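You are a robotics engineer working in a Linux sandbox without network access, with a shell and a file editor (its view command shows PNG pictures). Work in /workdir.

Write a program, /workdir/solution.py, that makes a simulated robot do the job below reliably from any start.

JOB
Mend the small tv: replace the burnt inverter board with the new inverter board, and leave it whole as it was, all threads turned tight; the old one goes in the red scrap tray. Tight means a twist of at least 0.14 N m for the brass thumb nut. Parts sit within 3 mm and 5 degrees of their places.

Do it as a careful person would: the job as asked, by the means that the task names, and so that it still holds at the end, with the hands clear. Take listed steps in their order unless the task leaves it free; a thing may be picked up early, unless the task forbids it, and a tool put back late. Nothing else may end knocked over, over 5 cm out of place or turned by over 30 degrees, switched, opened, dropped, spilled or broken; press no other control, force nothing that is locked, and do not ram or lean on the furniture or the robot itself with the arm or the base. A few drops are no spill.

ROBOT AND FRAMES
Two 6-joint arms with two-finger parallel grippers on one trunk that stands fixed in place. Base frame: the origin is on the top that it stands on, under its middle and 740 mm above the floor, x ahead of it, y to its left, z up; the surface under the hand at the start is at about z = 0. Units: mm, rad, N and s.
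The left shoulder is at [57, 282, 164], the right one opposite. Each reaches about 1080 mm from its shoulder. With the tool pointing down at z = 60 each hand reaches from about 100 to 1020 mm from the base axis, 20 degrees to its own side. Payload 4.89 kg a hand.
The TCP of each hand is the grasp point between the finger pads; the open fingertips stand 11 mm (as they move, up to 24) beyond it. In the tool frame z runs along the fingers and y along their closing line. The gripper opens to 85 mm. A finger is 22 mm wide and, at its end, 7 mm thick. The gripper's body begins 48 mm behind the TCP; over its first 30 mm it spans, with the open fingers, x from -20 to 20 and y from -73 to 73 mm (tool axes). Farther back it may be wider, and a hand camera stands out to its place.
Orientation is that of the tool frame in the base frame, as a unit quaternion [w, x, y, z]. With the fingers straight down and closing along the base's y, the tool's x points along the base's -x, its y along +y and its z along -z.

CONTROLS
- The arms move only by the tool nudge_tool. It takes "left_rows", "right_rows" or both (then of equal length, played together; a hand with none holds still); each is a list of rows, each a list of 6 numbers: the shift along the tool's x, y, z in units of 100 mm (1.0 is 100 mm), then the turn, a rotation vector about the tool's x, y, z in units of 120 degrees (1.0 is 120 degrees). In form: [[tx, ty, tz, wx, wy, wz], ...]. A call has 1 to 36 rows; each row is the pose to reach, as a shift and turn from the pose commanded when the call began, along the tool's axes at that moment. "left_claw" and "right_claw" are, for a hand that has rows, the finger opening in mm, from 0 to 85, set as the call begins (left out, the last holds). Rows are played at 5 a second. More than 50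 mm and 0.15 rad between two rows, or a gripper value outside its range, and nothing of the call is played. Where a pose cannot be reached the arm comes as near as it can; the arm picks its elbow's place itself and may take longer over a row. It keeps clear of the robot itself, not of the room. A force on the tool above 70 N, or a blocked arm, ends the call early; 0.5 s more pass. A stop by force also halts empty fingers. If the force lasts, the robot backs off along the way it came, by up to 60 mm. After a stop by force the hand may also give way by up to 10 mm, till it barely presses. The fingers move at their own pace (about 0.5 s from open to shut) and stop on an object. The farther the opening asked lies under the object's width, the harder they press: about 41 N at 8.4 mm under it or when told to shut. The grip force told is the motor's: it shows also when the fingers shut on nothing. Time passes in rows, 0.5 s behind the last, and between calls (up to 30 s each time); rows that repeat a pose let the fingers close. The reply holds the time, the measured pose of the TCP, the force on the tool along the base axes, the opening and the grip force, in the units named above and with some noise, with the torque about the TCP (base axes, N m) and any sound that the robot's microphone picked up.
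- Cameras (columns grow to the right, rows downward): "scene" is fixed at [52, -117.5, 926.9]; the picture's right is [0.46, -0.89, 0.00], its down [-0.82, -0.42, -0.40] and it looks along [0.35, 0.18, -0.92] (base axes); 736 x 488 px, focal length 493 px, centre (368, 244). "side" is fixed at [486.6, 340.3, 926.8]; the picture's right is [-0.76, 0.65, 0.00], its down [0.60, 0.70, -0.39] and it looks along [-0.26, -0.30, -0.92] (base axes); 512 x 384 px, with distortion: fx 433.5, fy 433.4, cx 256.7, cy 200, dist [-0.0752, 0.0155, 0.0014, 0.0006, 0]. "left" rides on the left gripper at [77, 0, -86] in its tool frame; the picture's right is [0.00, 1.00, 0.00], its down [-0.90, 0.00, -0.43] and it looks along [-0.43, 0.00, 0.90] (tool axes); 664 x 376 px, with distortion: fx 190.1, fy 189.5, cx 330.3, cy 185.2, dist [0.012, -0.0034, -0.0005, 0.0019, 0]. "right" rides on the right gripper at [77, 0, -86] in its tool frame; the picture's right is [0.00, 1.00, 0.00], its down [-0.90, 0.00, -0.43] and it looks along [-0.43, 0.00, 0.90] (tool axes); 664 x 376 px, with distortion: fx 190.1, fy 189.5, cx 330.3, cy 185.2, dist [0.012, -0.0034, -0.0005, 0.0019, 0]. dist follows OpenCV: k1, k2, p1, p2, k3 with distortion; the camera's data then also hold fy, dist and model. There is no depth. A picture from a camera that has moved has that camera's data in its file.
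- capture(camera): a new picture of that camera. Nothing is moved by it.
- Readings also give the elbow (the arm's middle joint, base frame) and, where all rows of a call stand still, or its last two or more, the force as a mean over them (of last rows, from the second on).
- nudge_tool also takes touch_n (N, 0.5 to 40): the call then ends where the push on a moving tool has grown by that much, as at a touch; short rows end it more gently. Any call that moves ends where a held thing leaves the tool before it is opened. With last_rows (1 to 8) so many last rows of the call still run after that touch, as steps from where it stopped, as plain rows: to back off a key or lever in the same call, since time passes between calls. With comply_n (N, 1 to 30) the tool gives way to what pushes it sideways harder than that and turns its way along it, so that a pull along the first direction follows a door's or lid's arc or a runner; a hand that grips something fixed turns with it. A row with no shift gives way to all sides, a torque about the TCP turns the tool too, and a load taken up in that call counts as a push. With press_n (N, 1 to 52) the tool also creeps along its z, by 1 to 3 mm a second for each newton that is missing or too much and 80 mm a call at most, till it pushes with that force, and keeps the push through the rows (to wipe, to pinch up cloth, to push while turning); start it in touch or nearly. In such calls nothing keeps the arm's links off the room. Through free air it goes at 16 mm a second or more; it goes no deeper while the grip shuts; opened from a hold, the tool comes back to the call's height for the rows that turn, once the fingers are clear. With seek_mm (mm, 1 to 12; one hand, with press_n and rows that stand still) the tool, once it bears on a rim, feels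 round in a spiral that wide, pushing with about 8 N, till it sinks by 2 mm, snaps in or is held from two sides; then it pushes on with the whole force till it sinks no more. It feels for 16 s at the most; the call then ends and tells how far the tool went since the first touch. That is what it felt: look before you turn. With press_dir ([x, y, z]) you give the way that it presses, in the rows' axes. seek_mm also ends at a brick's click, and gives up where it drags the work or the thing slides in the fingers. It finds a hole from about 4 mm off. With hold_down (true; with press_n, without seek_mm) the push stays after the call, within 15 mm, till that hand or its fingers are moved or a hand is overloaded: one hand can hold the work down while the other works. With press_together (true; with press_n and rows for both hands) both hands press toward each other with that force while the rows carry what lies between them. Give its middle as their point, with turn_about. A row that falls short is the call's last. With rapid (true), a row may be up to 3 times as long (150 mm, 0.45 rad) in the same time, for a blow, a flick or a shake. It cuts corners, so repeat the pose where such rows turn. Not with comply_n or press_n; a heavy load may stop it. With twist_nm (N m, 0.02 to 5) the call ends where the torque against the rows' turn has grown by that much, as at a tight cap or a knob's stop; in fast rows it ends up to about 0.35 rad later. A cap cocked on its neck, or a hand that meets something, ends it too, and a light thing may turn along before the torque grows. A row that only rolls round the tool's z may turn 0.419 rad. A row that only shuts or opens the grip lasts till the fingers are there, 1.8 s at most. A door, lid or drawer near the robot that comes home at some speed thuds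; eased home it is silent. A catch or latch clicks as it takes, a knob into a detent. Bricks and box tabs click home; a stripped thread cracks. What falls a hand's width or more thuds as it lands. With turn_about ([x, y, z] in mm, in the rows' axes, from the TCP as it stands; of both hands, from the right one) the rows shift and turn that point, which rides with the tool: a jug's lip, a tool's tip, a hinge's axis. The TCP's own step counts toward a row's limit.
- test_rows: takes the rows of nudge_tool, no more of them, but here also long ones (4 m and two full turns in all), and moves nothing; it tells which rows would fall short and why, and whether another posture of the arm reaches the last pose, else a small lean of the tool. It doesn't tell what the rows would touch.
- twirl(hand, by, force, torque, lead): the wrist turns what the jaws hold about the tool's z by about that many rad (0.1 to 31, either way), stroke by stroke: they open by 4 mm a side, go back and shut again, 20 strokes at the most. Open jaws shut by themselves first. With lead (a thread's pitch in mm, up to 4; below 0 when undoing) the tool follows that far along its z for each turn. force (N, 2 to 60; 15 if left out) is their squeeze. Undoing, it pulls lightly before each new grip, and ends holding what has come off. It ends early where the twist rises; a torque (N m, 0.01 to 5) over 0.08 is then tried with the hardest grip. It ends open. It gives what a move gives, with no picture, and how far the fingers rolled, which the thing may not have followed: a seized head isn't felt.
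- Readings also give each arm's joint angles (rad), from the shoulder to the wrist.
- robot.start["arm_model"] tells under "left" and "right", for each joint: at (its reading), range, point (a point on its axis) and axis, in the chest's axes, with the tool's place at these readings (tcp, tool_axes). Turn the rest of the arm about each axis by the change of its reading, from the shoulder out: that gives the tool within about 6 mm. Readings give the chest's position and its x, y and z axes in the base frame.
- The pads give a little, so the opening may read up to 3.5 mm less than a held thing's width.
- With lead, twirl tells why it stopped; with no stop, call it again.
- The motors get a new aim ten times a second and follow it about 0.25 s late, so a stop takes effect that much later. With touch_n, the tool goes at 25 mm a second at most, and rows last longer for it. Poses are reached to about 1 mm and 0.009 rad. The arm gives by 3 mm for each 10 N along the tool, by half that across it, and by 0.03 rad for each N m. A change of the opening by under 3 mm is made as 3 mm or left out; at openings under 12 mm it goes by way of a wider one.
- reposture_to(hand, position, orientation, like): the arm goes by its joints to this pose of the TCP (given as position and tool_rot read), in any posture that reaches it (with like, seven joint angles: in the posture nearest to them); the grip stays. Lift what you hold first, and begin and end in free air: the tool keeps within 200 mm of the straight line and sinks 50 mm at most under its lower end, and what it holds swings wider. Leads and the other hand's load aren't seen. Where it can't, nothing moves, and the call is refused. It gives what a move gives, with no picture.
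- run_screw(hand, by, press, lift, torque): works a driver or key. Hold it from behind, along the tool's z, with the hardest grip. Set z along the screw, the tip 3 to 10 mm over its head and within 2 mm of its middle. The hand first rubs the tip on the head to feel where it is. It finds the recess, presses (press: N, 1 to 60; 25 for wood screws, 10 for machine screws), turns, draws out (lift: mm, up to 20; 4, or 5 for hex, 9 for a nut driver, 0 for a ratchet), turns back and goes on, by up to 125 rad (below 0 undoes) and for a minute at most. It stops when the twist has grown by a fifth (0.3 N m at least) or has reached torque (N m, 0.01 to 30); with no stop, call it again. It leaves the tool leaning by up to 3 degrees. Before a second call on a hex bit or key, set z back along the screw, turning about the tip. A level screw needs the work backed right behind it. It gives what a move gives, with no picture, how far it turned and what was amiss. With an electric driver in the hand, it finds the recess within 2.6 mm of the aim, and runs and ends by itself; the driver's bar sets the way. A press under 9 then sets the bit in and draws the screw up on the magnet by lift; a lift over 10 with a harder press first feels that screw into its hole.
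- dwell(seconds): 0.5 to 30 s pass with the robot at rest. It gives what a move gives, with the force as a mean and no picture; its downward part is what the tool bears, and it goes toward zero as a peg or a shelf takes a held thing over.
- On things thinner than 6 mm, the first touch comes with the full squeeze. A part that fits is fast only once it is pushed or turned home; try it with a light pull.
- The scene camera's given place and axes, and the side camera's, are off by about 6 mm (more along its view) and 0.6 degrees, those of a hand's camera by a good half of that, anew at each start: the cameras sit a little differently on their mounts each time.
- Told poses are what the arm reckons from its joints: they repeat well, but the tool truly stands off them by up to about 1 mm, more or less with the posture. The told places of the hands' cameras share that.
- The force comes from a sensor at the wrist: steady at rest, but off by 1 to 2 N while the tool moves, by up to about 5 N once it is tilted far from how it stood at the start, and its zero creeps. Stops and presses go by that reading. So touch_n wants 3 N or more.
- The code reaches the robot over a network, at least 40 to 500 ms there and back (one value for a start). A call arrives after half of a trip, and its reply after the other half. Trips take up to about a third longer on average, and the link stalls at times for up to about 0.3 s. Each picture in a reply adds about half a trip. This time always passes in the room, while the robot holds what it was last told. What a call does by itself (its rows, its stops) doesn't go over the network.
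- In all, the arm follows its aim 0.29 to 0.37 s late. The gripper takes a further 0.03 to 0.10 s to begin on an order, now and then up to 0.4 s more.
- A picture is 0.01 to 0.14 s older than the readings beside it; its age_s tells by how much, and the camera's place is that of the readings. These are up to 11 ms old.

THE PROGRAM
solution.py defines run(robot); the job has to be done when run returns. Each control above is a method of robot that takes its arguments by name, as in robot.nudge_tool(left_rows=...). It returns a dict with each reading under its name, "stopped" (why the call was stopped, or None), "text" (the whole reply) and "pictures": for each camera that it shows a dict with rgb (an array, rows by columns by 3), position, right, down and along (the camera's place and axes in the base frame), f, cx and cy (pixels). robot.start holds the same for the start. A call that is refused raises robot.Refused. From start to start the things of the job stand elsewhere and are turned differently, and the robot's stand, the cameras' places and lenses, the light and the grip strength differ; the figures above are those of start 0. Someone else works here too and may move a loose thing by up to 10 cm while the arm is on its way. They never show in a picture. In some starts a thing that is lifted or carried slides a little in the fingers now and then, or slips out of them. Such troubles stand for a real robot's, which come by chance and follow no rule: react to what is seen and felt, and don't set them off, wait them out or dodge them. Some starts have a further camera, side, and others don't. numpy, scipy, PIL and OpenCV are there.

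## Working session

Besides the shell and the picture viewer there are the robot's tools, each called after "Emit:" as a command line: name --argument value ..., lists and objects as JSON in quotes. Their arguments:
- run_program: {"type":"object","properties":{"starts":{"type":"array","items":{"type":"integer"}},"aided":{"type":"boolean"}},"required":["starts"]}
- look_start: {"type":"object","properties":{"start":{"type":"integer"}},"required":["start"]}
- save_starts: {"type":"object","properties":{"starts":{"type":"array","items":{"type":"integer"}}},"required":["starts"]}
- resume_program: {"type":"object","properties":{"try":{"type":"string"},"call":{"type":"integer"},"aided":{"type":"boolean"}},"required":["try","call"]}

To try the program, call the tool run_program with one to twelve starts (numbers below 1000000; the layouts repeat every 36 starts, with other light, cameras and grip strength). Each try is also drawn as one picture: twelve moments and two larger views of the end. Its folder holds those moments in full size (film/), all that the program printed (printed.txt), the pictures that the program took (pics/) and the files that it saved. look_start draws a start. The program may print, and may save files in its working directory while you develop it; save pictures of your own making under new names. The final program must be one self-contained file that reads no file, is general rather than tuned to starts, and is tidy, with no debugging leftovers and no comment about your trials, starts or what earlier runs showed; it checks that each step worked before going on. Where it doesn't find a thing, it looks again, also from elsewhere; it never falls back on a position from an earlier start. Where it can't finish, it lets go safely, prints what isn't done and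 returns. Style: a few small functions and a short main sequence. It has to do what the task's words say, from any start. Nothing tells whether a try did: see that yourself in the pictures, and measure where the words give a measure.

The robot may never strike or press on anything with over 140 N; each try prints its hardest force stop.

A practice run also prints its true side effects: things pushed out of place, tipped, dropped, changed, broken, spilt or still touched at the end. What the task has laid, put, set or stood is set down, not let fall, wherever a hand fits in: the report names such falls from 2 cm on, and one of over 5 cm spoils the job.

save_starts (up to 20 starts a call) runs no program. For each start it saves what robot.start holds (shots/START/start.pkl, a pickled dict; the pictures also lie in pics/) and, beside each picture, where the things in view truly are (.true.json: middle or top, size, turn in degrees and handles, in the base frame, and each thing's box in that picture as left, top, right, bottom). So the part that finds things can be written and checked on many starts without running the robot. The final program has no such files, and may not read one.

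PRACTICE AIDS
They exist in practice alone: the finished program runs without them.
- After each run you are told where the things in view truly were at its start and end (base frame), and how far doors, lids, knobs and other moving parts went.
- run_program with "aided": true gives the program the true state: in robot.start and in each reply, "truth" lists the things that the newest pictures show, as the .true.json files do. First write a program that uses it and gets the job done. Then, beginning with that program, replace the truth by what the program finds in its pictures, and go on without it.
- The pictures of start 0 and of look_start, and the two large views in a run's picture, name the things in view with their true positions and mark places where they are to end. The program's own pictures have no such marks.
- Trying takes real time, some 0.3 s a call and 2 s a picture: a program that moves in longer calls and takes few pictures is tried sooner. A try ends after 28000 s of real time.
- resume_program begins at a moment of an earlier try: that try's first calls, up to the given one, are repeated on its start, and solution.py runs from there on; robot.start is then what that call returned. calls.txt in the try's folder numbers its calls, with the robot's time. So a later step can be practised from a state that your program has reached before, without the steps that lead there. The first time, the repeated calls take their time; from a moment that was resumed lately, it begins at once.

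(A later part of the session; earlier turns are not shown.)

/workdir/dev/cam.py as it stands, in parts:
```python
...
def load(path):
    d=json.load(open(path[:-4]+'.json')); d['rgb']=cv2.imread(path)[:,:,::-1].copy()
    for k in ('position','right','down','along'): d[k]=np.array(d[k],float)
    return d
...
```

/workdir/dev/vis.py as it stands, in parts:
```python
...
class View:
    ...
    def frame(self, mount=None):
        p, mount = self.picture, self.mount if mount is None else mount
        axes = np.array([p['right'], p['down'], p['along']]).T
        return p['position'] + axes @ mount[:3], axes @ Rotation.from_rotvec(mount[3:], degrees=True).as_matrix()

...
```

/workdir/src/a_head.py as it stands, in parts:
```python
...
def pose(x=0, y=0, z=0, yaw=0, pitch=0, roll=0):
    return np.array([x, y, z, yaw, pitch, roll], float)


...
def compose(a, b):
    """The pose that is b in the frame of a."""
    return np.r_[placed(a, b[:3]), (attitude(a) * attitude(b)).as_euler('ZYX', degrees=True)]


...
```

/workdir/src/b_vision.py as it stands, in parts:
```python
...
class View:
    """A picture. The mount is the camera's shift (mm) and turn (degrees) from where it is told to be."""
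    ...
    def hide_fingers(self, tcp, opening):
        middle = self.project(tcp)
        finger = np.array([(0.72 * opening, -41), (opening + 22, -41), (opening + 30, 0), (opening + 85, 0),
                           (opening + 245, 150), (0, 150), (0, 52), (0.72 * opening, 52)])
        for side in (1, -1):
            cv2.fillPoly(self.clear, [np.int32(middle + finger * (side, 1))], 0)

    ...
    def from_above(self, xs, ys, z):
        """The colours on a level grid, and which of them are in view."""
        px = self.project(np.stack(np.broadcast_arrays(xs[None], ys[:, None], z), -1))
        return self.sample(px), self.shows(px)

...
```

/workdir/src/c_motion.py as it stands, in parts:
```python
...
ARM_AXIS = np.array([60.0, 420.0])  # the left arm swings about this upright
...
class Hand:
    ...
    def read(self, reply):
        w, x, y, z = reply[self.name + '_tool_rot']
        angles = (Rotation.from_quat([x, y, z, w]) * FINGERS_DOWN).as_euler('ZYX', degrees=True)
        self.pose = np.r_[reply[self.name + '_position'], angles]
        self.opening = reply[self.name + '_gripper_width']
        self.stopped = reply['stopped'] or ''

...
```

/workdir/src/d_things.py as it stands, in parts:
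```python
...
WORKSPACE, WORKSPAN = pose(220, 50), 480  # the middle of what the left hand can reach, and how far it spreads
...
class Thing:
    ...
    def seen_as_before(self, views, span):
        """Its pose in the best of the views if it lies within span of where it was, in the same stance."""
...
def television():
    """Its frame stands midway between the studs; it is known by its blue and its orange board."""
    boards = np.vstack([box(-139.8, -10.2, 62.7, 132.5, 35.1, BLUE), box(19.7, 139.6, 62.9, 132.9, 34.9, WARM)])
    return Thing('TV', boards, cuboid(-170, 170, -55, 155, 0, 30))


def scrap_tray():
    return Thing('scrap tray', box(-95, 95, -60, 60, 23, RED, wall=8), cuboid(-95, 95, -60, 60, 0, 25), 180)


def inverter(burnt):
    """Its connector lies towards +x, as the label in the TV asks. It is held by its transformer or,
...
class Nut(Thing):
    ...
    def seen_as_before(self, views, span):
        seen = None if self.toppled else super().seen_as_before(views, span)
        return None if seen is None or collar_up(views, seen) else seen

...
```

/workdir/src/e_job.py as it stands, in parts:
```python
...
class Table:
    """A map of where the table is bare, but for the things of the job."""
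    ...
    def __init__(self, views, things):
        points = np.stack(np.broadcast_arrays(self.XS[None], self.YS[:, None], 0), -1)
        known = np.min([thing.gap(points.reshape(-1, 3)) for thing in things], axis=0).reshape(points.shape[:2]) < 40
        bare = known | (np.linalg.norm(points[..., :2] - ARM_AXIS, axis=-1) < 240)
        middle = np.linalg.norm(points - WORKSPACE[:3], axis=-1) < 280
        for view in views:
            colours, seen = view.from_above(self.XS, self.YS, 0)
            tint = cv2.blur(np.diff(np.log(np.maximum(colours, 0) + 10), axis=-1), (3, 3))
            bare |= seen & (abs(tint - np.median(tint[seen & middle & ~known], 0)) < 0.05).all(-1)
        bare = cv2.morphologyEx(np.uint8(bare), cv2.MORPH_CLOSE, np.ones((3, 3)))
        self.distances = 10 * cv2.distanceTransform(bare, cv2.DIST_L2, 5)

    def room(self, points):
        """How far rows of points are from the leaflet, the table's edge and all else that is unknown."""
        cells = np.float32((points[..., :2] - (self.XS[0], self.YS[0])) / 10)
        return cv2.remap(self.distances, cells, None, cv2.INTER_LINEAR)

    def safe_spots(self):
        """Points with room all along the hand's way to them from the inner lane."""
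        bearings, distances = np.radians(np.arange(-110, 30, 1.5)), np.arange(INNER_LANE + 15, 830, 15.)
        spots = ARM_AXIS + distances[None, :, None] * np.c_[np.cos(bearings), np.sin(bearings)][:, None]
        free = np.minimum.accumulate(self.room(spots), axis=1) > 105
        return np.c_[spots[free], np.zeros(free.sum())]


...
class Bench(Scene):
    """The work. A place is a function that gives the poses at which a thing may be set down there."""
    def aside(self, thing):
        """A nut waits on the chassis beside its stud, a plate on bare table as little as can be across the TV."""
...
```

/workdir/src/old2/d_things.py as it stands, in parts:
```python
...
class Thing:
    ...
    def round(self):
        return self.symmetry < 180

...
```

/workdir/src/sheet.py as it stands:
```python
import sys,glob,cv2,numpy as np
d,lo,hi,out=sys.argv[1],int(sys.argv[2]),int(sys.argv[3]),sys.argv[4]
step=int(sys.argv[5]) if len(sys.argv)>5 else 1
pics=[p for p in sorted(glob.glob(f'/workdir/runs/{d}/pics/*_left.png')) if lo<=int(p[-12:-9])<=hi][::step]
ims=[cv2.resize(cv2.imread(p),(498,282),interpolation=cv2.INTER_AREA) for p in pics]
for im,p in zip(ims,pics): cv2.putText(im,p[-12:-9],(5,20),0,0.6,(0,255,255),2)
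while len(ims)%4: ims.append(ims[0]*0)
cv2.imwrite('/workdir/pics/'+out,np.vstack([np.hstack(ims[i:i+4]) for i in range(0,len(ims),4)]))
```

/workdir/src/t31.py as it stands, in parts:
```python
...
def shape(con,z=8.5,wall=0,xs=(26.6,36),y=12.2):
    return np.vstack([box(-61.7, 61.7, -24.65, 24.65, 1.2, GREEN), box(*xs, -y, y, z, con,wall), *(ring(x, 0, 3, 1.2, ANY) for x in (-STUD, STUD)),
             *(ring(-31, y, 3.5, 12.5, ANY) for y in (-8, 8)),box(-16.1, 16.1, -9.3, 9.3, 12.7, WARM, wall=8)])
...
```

View /workdir/pics/z.png

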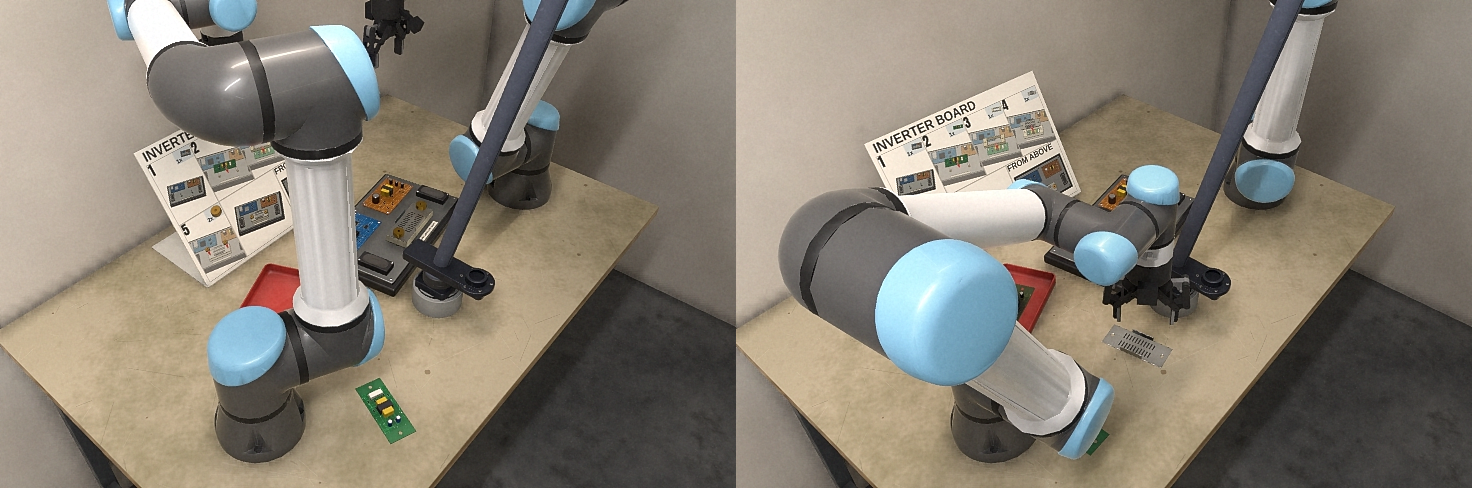

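```bash
cd /workdir/runs/046_start329; python3 - <<'E'
import cv2,glob,numpy as np
f=sorted(glob.glob('film/*'))
a=cv2.imread(f[1]); print(a.shape)
out=[]
for x in [f[i] for i in (0,2,6,7,8,9,10,11)]:
    im=cv2.imread(x); h,w=im.shape[:2]; im=cv2.resize(im,(736,488))[100:300,110:270]; im=cv2.resize(im,None,fx=1.2,fy=1.2)
    cv2.drawMarker(im,(int(23*1.2),int(52*1.2)),(0,0,255),0,30); cv2.putText(im,x[8:-4],(4,230),0,.6,(0,255,255),2); out.append(im)
cv2.imwrite('/workdir/pics/z.png',np.hstack(out))
E
python3 /workdir/src/sheet.py 046_start329 124 148 za.png; python3 - <<'E'
import cv2,numpy as np
a=cv2.imread('/workdir/pics/z.png'); b=cv2.imread('/workdir/pics/za.png'); b=cv2.resize(b,(a.shape[1],b.shape[0]*a.shape[1]//b.shape[1]))
cv2.imwrite('/workdir/pics/z.png',np.vstack([a,b]))
E
grep -v test_rows calls.txt | awk '$1>98 && $1<134{printf "%s:%s:%s ", $1,$2,substr($4,1,1)}'
```

```text
(400, 640, 3)
99:552.7:n 100:554.7:n 101:554.8:c 104:571.8:n 105:571.9:c 106:573.5:n 107:576.7:n 108:577.9:n 109:581.0:n 112:589.2:n 113:592.4:n 114:592.5:c 115:593.8:n 116:597.8:n 117:597.9:c 118:599.8:n 119:599.9:c 122:603.9:n 123:604.0:c 124:605.2:n 125:610.7:n 126:611.9:n 127:613.9:n 128:614.0:c 131:615.7:n 132:615.8:c 133:617.3:n 
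```

View /workdir/pics/z.png

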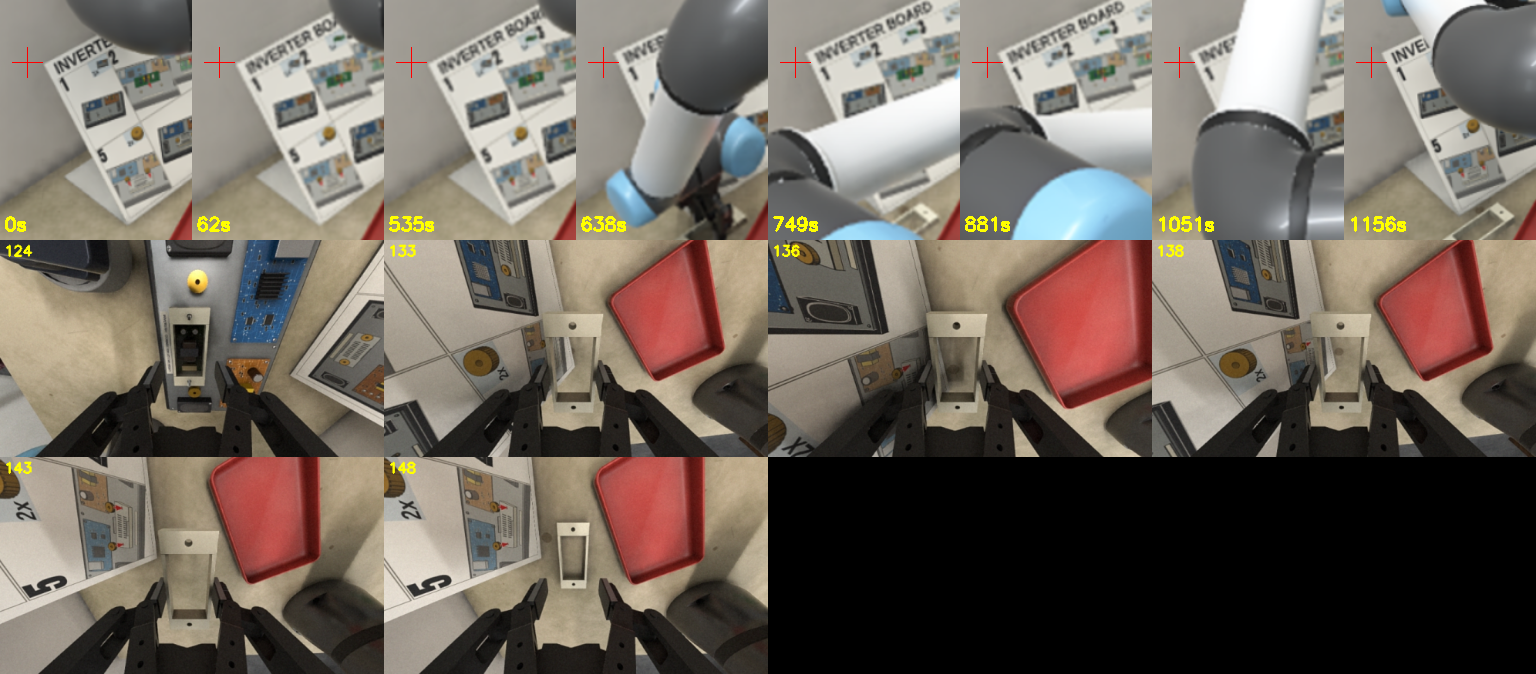

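```bash
cd /workdir/src; cat > t39.py <<'E'
exec(open('/workdir/src/lab.py').read()); exec(open('/workdir/src/e_job.py').read())
def tcp(p):
    R=np.array([p['right'],p['down'],p['along']])
    y=R[0]; z=-0.43*R[1]+0.90*R[2]; x=np.cross(y,z)
    return np.array(p['position'])-77*x+86*z
D='/workdir/runs/046_start329/pics/'
mount=np.array([2.64,.79,2.85,.07,-.04,-.03])
def V(n,o=85):
    p=load(D+f'{n:03d}_left.png'); v=View(p,mount); v.hide_fingers(tcp(p),o); return v
views=[V(n) for n in (8,12,15,20)]
tv=television(); tv.pose=pose(150,-105,0,-80); tray=scrap_tray(); tray.pose=pose(227,224,0,-66); b=inverter(False); b.pose=pose(-83,266,0,-21)
T=Table(views,[tv,tray,b]); out=[]
for v in views:
    c,s=v.from_above(T.XS,T.YS,0); out.append(np.uint8(np.clip(c*s[...,None],0,255))[:,:,::-1])
m=np.uint8(np.dstack([np.clip(T.distances,0,200)+55*(T.distances>0)]*3))
for p in T.safe_spots(): m[int((p[1]+600)/10),int((p[0]+200)/10)]=(0,200,0)
out.append(m)
cv2.imwrite('/workdir/pics/z.png',cv2.resize(np.hstack(out)[::-1],None,fx=3,fy=3,interpolation=cv2.INTER_NEAREST))
print(tcp(V(133).picture))
E
python3 t39.py
```

```text
[380.57 218.96 107.09]
```

View /workdir/pics/z.png

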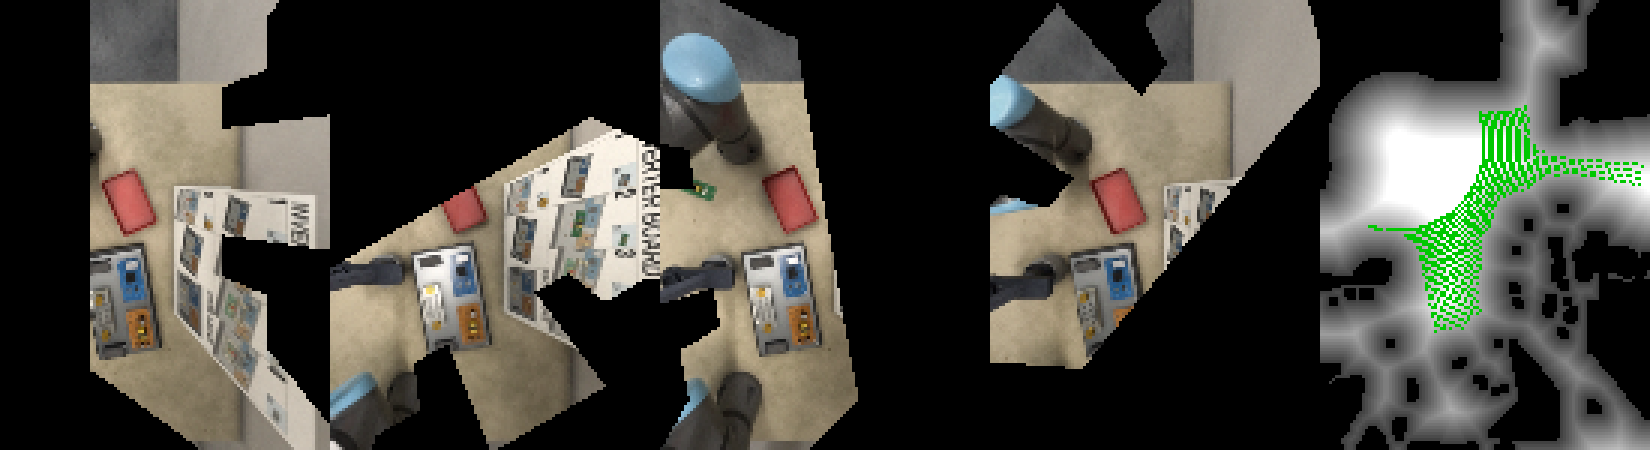

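```bash
cd /workdir/src; python3 - <<'E'
def sub(f,a,b):
    s=open(f).read(); assert s.count(a)==1,(f,a,s.count(a)); open(f,'w').write(s.replace(a,b))
sub('e_job.py','''        bare = known | (np.linalg.norm(points[..., :2] - ARM_AXIS, axis=-1) < 240)
        middle = np.linalg.norm(points - WORKSPACE[:3], axis=-1) < 280
        for view in views:
            colours, seen = view.from_above(self.XS, self.YS, 0)
            tint = cv2.blur(np.diff(np.log(np.maximum(colours, 0) + 10), axis=-1), (3, 3))
            bare |= seen & (abs(tint - np.median(tint[seen & middle & ~known], 0)) < 0.05).all(-1)
''','''        middle = np.linalg.norm(points - WORKSPACE[:3], axis=-1) < 200
        colours, seen = map(np.array, zip(*(view.from_above(self.XS, self.YS, 0) for view in views)))
        tints = np.array([cv2.blur(tint, (3, 3)) for tint in np.diff(np.log(np.maximum(colours, 0) + 10))])
        alike = (abs(tints - np.median(tints[seen & middle & ~known], 0)) < 0.05).all(-1)
        bare = (seen & alike).any(0) | known | (np.linalg.norm(points[..., :2] - ARM_AXIS, axis=-1) < 240)
''')
E
cat > t40.py <<'E'
exec(open('/workdir/src/lab.py').read()); exec(open('/workdir/src/good4/e_job.py').read()); Old=Table; exec(open('/workdir/src/e_job.py').read())
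from multiprocessing import Pool
def tcp(p):
    R=np.array([p['right'],p['down'],p['along']])
    y=R[0]; z=-0.43*R[1]+0.90*R[2]; x=np.cross(y,z)
    return np.array(p['position'])-77*x+86*z
runs={}
for d in sorted(glob.glob('/workdir/runs/0*_start*')):
    if int(d.split('/')[-1][:3])>=24 and len(glob.glob(d+'/pics/*left.png'))>40 and '044' not in d: runs[int(d.split('start')[1])]=d
cache=pickle.load(open('poses.pkl','rb')) if os.path.exists('poses.pkl') else {}
def job(d):
    cv2.setNumThreads(1); views=[]
    for x in sorted(glob.glob(d+'/pics/*left.png'))[1:5]:
        p=load(x); v=View(p,np.zeros(6)); v.hide_fingers(tcp(p),85); views.append(v)
    things=[television(),scrap_tray(),inverter(False)]
    poses=cache.get(d) or [t.seen_as_before(views,WORKSPAN) for t in things]
    for t,p in zip(things,poses): t.pose=p
    things=[t for t in things if t.pose is not None]
    a,b=Old(views,things),Table(views,things); sa,sb=a.safe_spots(),b.safe_spots()
    ims=[]
    for T,S in ((a,sa),(b,sb)):
        im=np.zeros((150,110,3),np.uint8)
        for v in views[::-1]:
            c,s=v.from_above(T.XS,T.YS,0); im[s]=np.clip(c,0,255)[s][:,::-1]
        im[T.distances==0]=im[T.distances==0]//2+np.uint8([90,0,0])
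        for p in S: im[int((p[1]+600)/10),int((p[0]+200)/10)]=(0,200,0)
        ims.append(im[::-1])
    return d,poses,len(sa),len(sb),float(b.room(sa[None]).min()),float(a.room(sb[None]).min()),ims
with Pool(2) as P: R=P.map(job,list(runs.values()))
pickle.dump({r[0]:r[1] for r in R},open('poses.pkl','wb')); pickle.dump(R,open('maps.pkl','wb'))
print(len(R),'old spots with least room by the new map'); R.sort(key=lambda r:r[4])
for r in R[:8]: print(r[0][-12:],r[2:6])
print('new spots with least room by the old map')
for r in sorted(R,key=lambda r:r[5])[:5]: print(r[0][-12:],r[2:6])
print('fewest',[(r[0][-3:],r[2],r[3]) for r in sorted(R,key=lambda r:r[3])[:6]])
E
time python3 t40.py
```

```text
76 old spots with least room by the new map
027_start185 (1253, 541, 0.0, 105.38516998291016)
027_start201 (1185, 1125, 0.0, 105.3125)
037_start301 (1108, 1026, 0.0, 97.1875)
037_start303 (1047, 975, 0.0, 105.3125)
043_start318 (908, 808, 0.0, 99.0625)
046_start329 (1015, 576, 0.0, 0.0)
/024_start96 (962, 903, 2.5, 103.46511840820312)
025_start169 (1030, 972, 4.6875, 102.1875)
new spots with least room by the old map
046_start329 (1015, 576, 0.0, 0.0)
036_start269 (610, 451, 16.071495056152344, 0.0)
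046_start333 (646, 640, 95.3125, 3.896484375)
037_start305 (593, 446, 33.4375, 8.73046875)
046_start328 (507, 509, 61.53828048706055, 13.058578491210938)
fewest [('184', 422, 355), ('305', 593, 446), ('269', 610, 451), ('256', 563, 464), ('161', 630, 495), ('328', 507, 509)]
real	7m17.378s
user	13m15.637s
sys	0m25.901s
```

```bash
cd /workdir/src; python3 - <<'E'
import pickle,cv2,numpy as np
R={r[0][-3:]:r for r in pickle.load(open('maps.pkl','rb'))}
ks=['329','185','201','301','318','269','333','305','184']
cols=[]
for k in ks:
    im=cv2.resize(np.vstack(R[k][6]),None,fx=2,fy=2,interpolation=cv2.INTER_NEAREST); cv2.putText(im,k,(3,16),0,.6,(0,255,255),2); cols.append(im)
cv2.imwrite('/workdir/pics/z.png',np.hstack(cols))
E
```

```text
(no output)
```

View /workdir/pics/z.png

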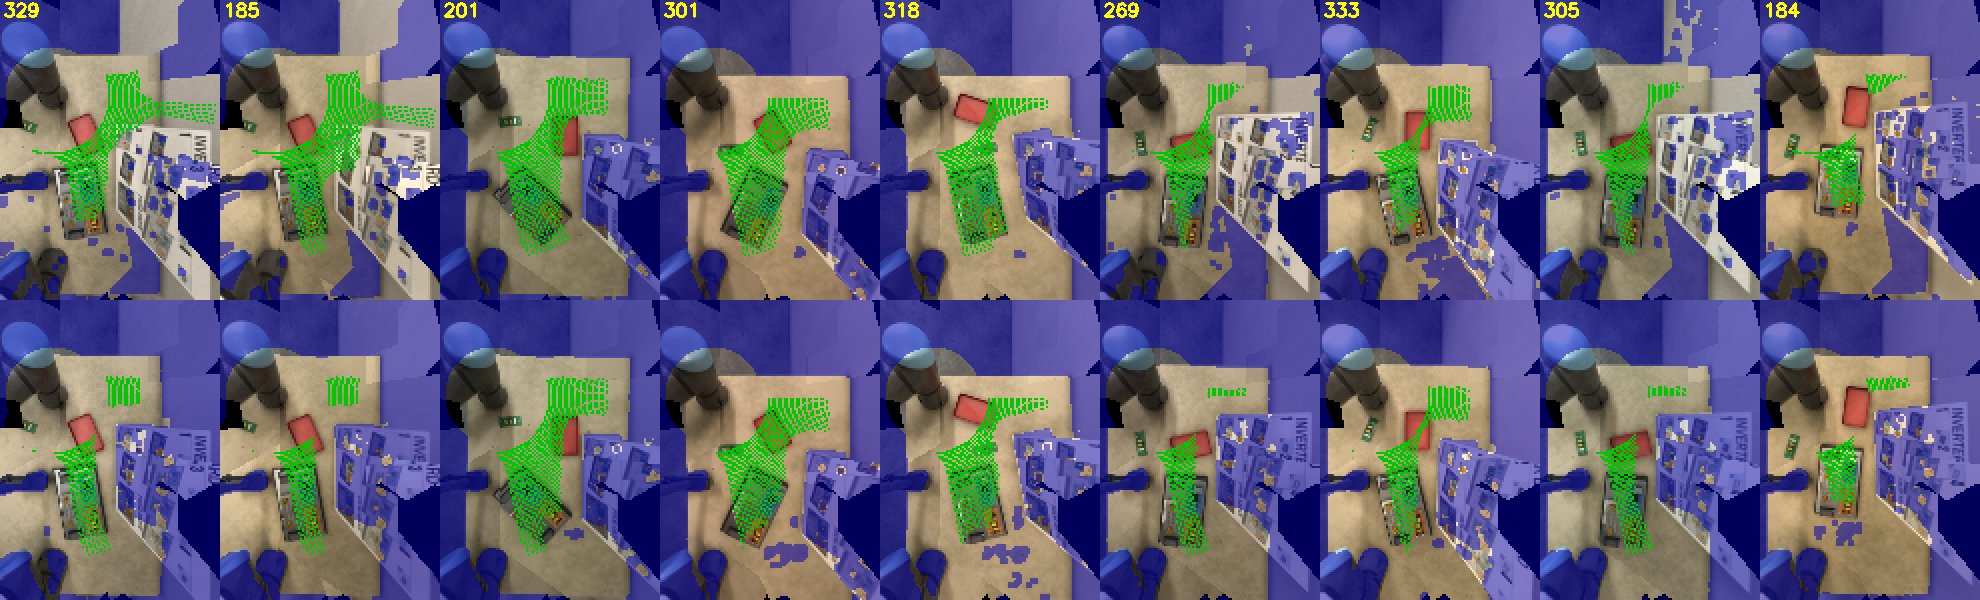

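```bash
cd /workdir/src; cat > t41.py <<'E'
exec(open('/workdir/src/lab.py').read()); exec(open('/workdir/src/e_job.py').read())
def tcp(p):
    R=np.array([p['right'],p['down'],p['along']])
    y=R[0]; z=-0.43*R[1]+0.90*R[2]; x=np.cross(y,z)
    return np.array(p['position'])-77*x+86*z
cache=pickle.load(open('poses.pkl','rb'))
Hand=lambda *a:None
rows=[]
for d,poses in cache.items():
    if any(p is None for p in poses): print('skip',d[-12:]); continue
    views=[]
    for x in sorted(glob.glob(d+'/pics/*left.png'))[1:5]:
        p=load(x); v=View(p,np.zeros(6)); v.hide_fingers(tcp(p),85); views.append(v)
    b=Bench(None); b.tv.pose,b.tray.pose,b.new.pose=poses
    for part in (b.old,b.frame,b.cover,*b.nuts): part.pose=compose(b.tv.pose,part.seat)
    b.table=Table(views,b.things); b.spots=b.table.safe_spots(); n=[]
    for t in (b.cover,b.frame,b.new):
        o=b.aside(t); n.append(len(o))
        if o: t.pose=o[0]
    rows.append((min(n),d[-3:],n,np.round(b.cover.pose[:4]),np.round(b.frame.pose[:4]),np.round(b.new.pose[:4])))
rows.sort(key=lambda r:r[0])
for r in rows[:12]: print(*r[1:])
E
time python3 t41.py
```

```text
184 [11, 5, 0] [408. 454.   0. 117.] [498. 462.   0. 112.] [-45. 162.   0.  73.]
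269 [12, 5, 1] [350. 417.   0.  25.] [499. 451.   0. 111.] [ 80. 131.   0. -60.]
305 [12, 1, 1] [407. 463.   0.  28.] [530. 428.   0.  17.] [ 88. 131.   0. -59.]
161 [12, 6, 3] [347. 463.   0.  34.] [484. 450.   0.  21.] [-39. 147.   0. -84.]
t96 [12, 12, 11] [350. 410.   0.  24.] [455. 310.   0.  93.] [ 50. 130.   0. -66.]
162 [12, 12, 11] [107. 104.   0.  32.] [387. 347.   0. 100.] [-32. 145.   0. -83.]
256 [12, 12, 11] [ 216. -257.    0.   24.] [ 237. -345.    0.   22.] [-39. 147.   0. -84.]
306 [12, 12, 11] [ 97. 117.   0.  32.] [402. 344.   0.  99.] [348. 455.   0.  33.]
312 [12, 12, 11] [350. 410.   0.  24.] [455. 310.   0.  93.] [ 42. 131.   0. -68.]
313 [12, 12, 11] [272. 123.   0. -34.] [506. 271.   0.  87.] [133. 139.   0. -50.]
104 [12, 12, 12] [118.  90.   0.  32.] [ 243. -374.    0.   22.] [397. 326.   0.  96.]
116 [12, 12, 12] [264. 100.   0. -38.] [482. 214.   0.  80.] [107. 104.   0.  32.]
real	0m10.121s
user	0m10.087s
sys	0m0.160s
```

```bash
cd /workdir/src; ls; cat d_things.py | head -400
```

```text
a_head.py
b_vision.py
brief.sh
c_motion.py
d_things.py
dev.py
dev2.py
dev3.py
dev4.py
dev5.py
dev6.py
dev7.py
dev8.py
dev9.py
ds.pkl
ds.py
e_job.py
ev.sh
final_037.py
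good1
good2
good3
good4
guard.py
lab.py
m1.pkl
m2.pkl
maps.pkl
mk.sh
nuts.pkl
old1
old2
old3
poses.pkl
sheet.py
sum.sh
t1.py
t10.py
t11.py
t12.py
t13.py
t14.py
t15.py
t16.py
t17.py
t18.py
t19.py
t2.py
t20.py
t21.py
t22.py
t23.py
t24.py
t25.py
t26.py
t27.py
t28.py
t29.py
t3.py
t30.py
t31.py
t32.py
t33.py
t34.py
t35.py
t36.py
t37.py
t38.py
t39.py
t4.py
t40.py
t41.py
t5.py
t6.py
t7.py
t8.py
t9.py
x1.py
x2.py
# ---------------------------------------------------------------- the things

STUD = 52                                 # from the middle of the stack to each stud
WORKSPACE, WORKSPAN = pose(220, 50), 480  # the middle of what the left hand can reach, and how far it spreads

# How a plate may come to lie, and the first guesses around a rough pose from which a fit begins.
STANCES = [pose(z=z, pitch=pitch, roll=roll) for z in (0, 18, 36, 54) for pitch in range(-24, 25, 12)
           for roll in range(-40, 41, 20) if z + 10 > 1.05 * abs(pitch) + 0.42 * abs(roll)]
SHIFTS = [pose(x, yaw=yaw) for x in (0, -3, 3) for yaw in (0, 180)]


def cuboid(x0, x1, y0, y1, z0, z1):
    return np.array(list(itertools.product((x0, x1), (y0, y1), (z0, z1))), float)


@dataclass
class Grasp:
    hand: np.ndarray  # the hand's pose in the thing's frame
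    width: float
    opening: float
    way: tuple = ()   # alike for grasps that put the fingertips at the same places

    def fingertips(self):
        across = [side * (self.opening / 2 + thickness) for side in (1, -1) for thickness in (0, 7)]
        return placed(self.hand, np.array(list(itertools.product((-11, 0, 11), across, [-21]))))


def grasps(*ways):
    """Upright grasps first, then leaning ones whose fingertips are as low. A way is x, y, z, yaw, width, opening."""
    options = []
    for lean, way, flip in itertools.product((0, 20, 35, 48), ways, (0, 180)):
        c, s = np.cos(np.radians(lean)), np.sin(np.radians(lean))
        hand = compose(pose(*way[:3], way[3] + flip), pose(16 * s, 0, 23 * (c - 1) + 11 * s, pitch=lean))
        options.append(Grasp(hand, *way[4:], way))
    return tuple(options)


@dataclass(eq=False)
class Thing:
    """A thing's frame has its origin at the height of its underside."""
    name: str
    shape: np.ndarray        # the edges that it is known by
    extent: np.ndarray       # the corners of a box around it
    symmetry: float = 360    # the turn after which it looks the same
    grasps: tuple = ()       # the first is the one to mount it with
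    seat: np.ndarray = None  # its pose in the TV's frame when mounted
    pose: np.ndarray = None
    sure: bool = True        # false from the time that fingers go for it until it is seen again
    toppled: int = 0         # degrees by which it lies turned over
    twin: 'Thing' = None     # what it could be mistaken for
    tried: Counter = field(default_factory=Counter)  # ways of grasping it since it was last set down

    def corners(self):
        return placed(self.pose, self.extent)

    def gap(self, points):
        """Level distance of the points from the thing."""
        local = placed(inverse(pose(*self.pose[:4])), points)[..., :2]
        return np.linalg.norm(local - np.clip(local, self.extent[0, :2], self.extent[-1, :2]), axis=-1)

    def guesses(self, rough):
        """First guesses around the rough poses, but for those where its twin lies."""
        taken = [] if self.twin is None or self.twin.pose is None else [self.twin.pose]
        return [compose(p, shift) for p in rough if all(apart(p, q) > 18 for q in taken) for shift in SHIFTS]

    def seen_as_before(self, views, span):
        """Its pose in the best of the views if it lies within span of where it was, in the same stance."""
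        around, found = WORKSPACE if self.pose is None else self.pose, []
        for view in views:
            rough = [around, *search(self.shape, view, around, span, [around * (0, 0, 1, 0, 1, 1)])]
            seen = best_fit(self.shape, [view], self.guesses(rough), (20, 20, 8, 8))
            if seen is not None and abs(seen[2] - around[2]) < 15:
                found.append((agreement(self.shape, view, seen),
                              fit(self.shape, [view], [at_height(seen, around[2])], (20, 20, 0, 8))))
        return max(found, key=lambda entry: entry[0], default=(0, None))[1]

    def glimpsed(self, views, around, span):
        """The pose that all the views agree on if it lies within span of a place, in any stance."""
        slack = (20, 20, 15, 10, 10, 10)
        found = [best_fit(self.shape, [view], self.guesses(search(self.shape, view, around, span, STANCES, 8)), slack)
                 for view in views]
        return best_fit(self.shape, views, self.guesses(p for p in found if p is not None), slack)

    def examined(self, views, rough):
        """Its pose by those of some close views from several sides that have it in sight."""
        views = [view for view in views if view.shows(view.project(placed(rough, self.shape[:, :3]))).mean() > 0.75]
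        return self.glimpsed(views, rough, 40)

    def seen_in_hand(self, view, expected):
        """Its pose in the fingers, where it may have slid and tipped."""
        for pitch in (0, -8, 8, -16, 16):
            starts = [compose(expected, pose(x, pitch=pitch)) + pose(z=z)
                      for x in (0, -3, 3) for z in (0, 3, -3, -6, -9)]
            seen = best_fit(self.shape, [view], starts, (5, 5, 3, 3, 3))
            if seen is not None:
                return seen
        return expected


def television():
    """Its frame stands midway between the studs; it is known by its blue and its orange board."""
    boards = np.vstack([box(-139.8, -10.2, 62.7, 132.5, 35.1, BLUE), box(19.7, 139.6, 62.9, 132.9, 34.9, WARM)])
    return Thing('TV', boards, cuboid(-170, 170, -55, 155, 0, 30))


def scrap_tray():
    return Thing('scrap tray', box(-95, 95, -60, 60, 23, RED, wall=8), cuboid(-95, 95, -60, 60, 0, 25), 180)


def inverter(burnt):
    """Its connector lies towards +x, as the label in the TV asks. It is held by its transformer or,
    if that is out of reach, by the parts at one end."""
    edges = [box(-61.7, 61.7, -24.65, 24.65, 1.2, OLIVE if burnt else GREEN),
             box(27, 36, -12, 12, 8, LIGHT),
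             *(ring(x, 0, 3, 1.2, ANY) for x in (-STUD, STUD)),
             *(ring(-31, y, 3.5, 12.5, LIGHT if burnt else ANY) for y in (-8, 8))]
    if not burnt:
        edges.append(box(-16.1, 16.1, -9.3, 9.3, 12.7, WARM, wall=8))
    middle = grasps((0, 0, 26.3, 0, 26, 40), (0, 0, 26.3, 90, 32, 37))
    ends = grasps((32, 0, 26.3, 0, 24, 38), (-31, 0, 26.3, 0, 23, 38))
    return Thing('burnt board' if burnt else 'new board', np.vstack(edges), cuboid(-62, 62, -25, 25, 0, 15), 360,
                 middle + ends, pose(z=37))


def insulating_frame():
    """It is held across its sides or, where these are not free, by one side or one end."""
    edges = [box(-62, 62, -25, 25, 15, ANY, wall=15), box(-42, 42, -21, 21, 15, ANY),
             *(ring(x, 0, 3.2, 15, DARK) for x in (-STUD, STUD))]
    ways = [*((x, 0, 22.8, 0, 50, 59) for x in (0, -35, 35)), *((0, y, 27, 0, 4, 18) for y in (-23, 23)),
            *((x, 0, 26, 90, 20, 30) for x in (-STUD, STUD))]
    return Thing('insulating frame', np.vstack(edges), cuboid(-62, 62, -25, 25, 0, 15), 180,
                 grasps(*ways), pose(z=38.6))


def steel_cover():
    """It is held by the tabs in the middle of its sides, or by the faces or the ends of one of them."""
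    edges = [box(-62, 62, -25, 25, 1.2, ANY), *(ring(x, 0, 3.2, 1.2, ANY) for x in (-STUD, STUD)),
             *(box(x - 1.2, x + 1.2, y - 6.45, y + 6.45, 1.2, DARK) for x in range(-30, 31, 6) for y in (-10, 10))]
    ways = [(0, 0, 22.3, 0, 50, 59), *((0, y, 26, 0, 1, 16) for y in (-24.4, 24.4)),
            *((x, 0, 22.3, 0, 50, 59) for x in (-15, 15)), *((0, y, 24.5, 90, 44, 55) for y in (-24.4, 24.4))]
    return Thing('steel cover', np.vstack(edges), cuboid(-62, 62, -25, 25, 0, 11), 180, grasps(*ways), pose(z=53.6))


# A thumb nut is a knurled disc on a collar. Each is a radius and two heights from the middle of the disc.
KNURL, COLLAR = (11.1, -4.5, 4.5), (5.5, -8.5, -4.5)
NUT_MIDDLE = {0: 8.5, 90: 11.1, 180: 4.5}  # its height above what the nut lies on, by how far that has toppled
NUT_RIM, NUT_HOLE = ring(0, 0, 11.3, 12.8, WARM, wall=3), ring(0, 0, 2.5, 12.8, DARK)
NUT_GRASPS = grasps(*((x, y, 25.7, yaw, 22, 33) for x, y, yaw in [
    (0, 0, 0), (0, 0, 90), (-6, 0, 0), (6, 0, 0), (0, -6, 90), (0, 6, 90), (0, 0, 45), (0, 0, -45)]))
RIM_GRASPS = grasps(*((x, 0, 27, 0, 22, 31) for x in (0, -7, 7)), *((-2, y, 27, 90, 13, 23) for y in (0, -7, 7)))


def quarter_turn(toppled, lean, hold):
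    """The grasps in which a toppled nut is taken at this lean, and set down leaning the other way."""
    return [Grasp(compose(pose(z=NUT_MIDDLE[stance], pitch=pitch), hold), 22, 33)
            for stance, pitch in ((toppled, lean), (toppled - 90, -41))]


# The nut is held so near to the fingers' ends that their corners stay off the table. From its rim, it
# settles upright after half of a quarter turn.
QUARTER_TURNS = {180: [quarter_turn(180, 41, pose(-6.8, 0, 21.8))],
                 90: [quarter_turn(90, 0, pose(3, 0, 18.5, yaw)) for yaw in (0, 180)]}


def brass(view, around, span, step):
    """On a level grid around a place: its points, how brassy they look, and whether their colour tells."""
    xs, ys = around[:2, None] + np.arange(-span, span, step)
    colours, seen = view.from_above(xs, ys, around[2])
    red, green, blue = np.moveaxis(np.log(np.maximum(colours, 0) + 6), -1, 0)
    share = np.clip((green - blue - 0.5) / 0.4, 0, 1) * np.clip((0.32 - abs(red - green - 0.2)) / 0.08, 0, 1)
    points = np.stack(np.broadcast_arrays(xs[None], ys[:, None], around[2]), -1)
    return points, share * seen, seen & ((colours[..., 0] < 240) | (share > 0.5))


def silhouette(middle, blur, eye, points):
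    """How far a nut with this middle, grown by some blur, covers each of the points as seen from the eye."""
    eye, points = placed(inverse(middle), eye), placed(inverse(middle), points.reshape(-1, 3))
    rays, cover = points - eye, 0
    nearest = -(rays[:, :2] @ eye[:2]) / (rays[:, :2] ** 2).sum(1)
    for radius, *heights in np.array([KNURL, COLLAR]) + (blur, -blur, blur):
        ends = np.sort((np.array(heights)[:, None] - eye[2]) / rays[:, 2], axis=0)
        passing = np.linalg.norm(eye[:2] + np.clip(nearest, *ends)[:, None] * rays[:, :2], axis=1)
        cover = np.maximum(cover, np.clip(0.5 + (radius - passing) / 2, 0, 1))
    return cover


def outlined_middle(views, rough):
    """The pose of a nut's middle with which its silhouettes cover the brass near a rough place, or None."""
    patches = [(view.picture['position'], *brass(view, rough, 22, 1)) for view in views]

    def misfit(p):
        miss = np.concatenate([(silhouette(pose(*p[:5]), p[5], eye, points) - share.ravel()) * told.ravel()
                               for eye, points, share, told in patches])
        return miss * np.where(miss > 0, 0.6, 1)

    starts = [(0, 5), *((yaw, pitch) for pitch in (40, 88) for yaw in range(0, 360, 60))]
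    best = min((least_squares(misfit, np.r_[rough[:3], start, 0], x_scale=(1, 1, 1, 10, 10, 1), max_nfev=15)
                for start in starts), key=lambda result: result.cost)
    covered = 2 * best.cost < 0.25 * sum(share.sum() for _, _, share, _ in patches) and abs(best.x[5]) < 2.5
    return pose(*best.x[:5]) if covered else None


def collar_up(views, at):
    """Whether the hole of a nut at this pose stands above its rim, as it does when the nut is upside down."""
    rim = fit(NUT_RIM, views, [at] * len(views), (3, 3, 3))
    return fit(NUT_HOLE, views, [rim] * len(views), (0, 0, 5))[2] > rim[2] + 1.1


def heading(p):
    """The direction in which a pose's upright leans."""
    x, y, _ = attitude(p).apply((0, 0, 1))
    return np.degrees(np.arctan2(y, x))


class Nut(Thing):
    """Once it has toppled, its pose is that of the spot under it, with the collar towards -x if it is on its rim."""

    def __init__(self, x):
        super().__init__('thumb nut', np.vstack([NUT_RIM, NUT_HOLE]), cuboid(-12, 12, -12, 12, 0, 13), 1,
                         NUT_GRASPS, pose(x, 0, 54.8))

    def topple(self, angle):
        self.toppled = angle
        self.symmetry, self.grasps = (360, RIM_GRASPS) if angle == 90 else (1, NUT_GRASPS)

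    def seen_as_before(self, views, span):
        seen = None if self.toppled else super().seen_as_before(views, span)
        return None if seen is None or collar_up(views, seen) else seen

    def glimpsed(self, views, around, span):
        """The middle of the best blob of brass."""
        blobs = []
        for z in range(5, 70, 8):
            points, shares, _ = zip(*(brass(view, at_height(around, z), span, 2) for view in views))
            blob = np.subtract(*(cv2.GaussianBlur(np.mean(shares, 0), (0, 0), sigma) for sigma in (3, 7)))
            blobs.append((blob.max(), pose(*points[0].reshape(-1, 3)[blob.argmax()])))
        strength, middle = max(blobs, key=lambda entry: entry[0])
        return middle if strength > 0.15 else None

    def examined(self, views, rough):
        """Its pose by its silhouettes in close views, from which it also learns how far it has toppled."""
        rough = self.glimpsed(views, rough, 90) if len(views) > 1 else None
        middle = None if rough is None else outlined_middle(views, rough)
        if middle is None:
            return None
        slanted = middle if tilt(middle) < 90 else compose(middle, pose(roll=180))
        starts = [compose(p, pose(z=-NUT_MIDDLE[0])) for p in (pose(*middle[:3]), slanted)]
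        seen = best_fit(self.shape, views, starts, (5, 5, 5, 0, 15, 15))
        if seen is not None and tilt(seen) < 60 and not collar_up(views, seen):
            self.topple(0)
            if tilt(seen) > 12:
                return pose(*seen[:3], heading(seen), tilt(seen))
            return fit(self.shape, views, starts[:1] * len(views), (5, 5, 5))
        self.topple(90 if tilt(slanted) > 55 else 180)
        return pose(*middle[:2], middle[2] - NUT_MIDDLE[self.toppled], heading(middle))

    def seen_in_hand(self, view, expected):
        """Its pose in the fingers. Only a clear slide downwards can be told from this one view."""
        edges = np.vstack([ring(0, 0, 11.1, 12.8, WARM, wall=9), NUT_HOLE])
        starts = [] if self.toppled else [expected - pose(z=z) for z in (0, 3, 6, 9)]
        seen = best_fit(edges, [view], starts, (0.5, 0.5, 4))
        return seen if seen is not None and seen[2] < expected[2] - 2.3 else expected
```

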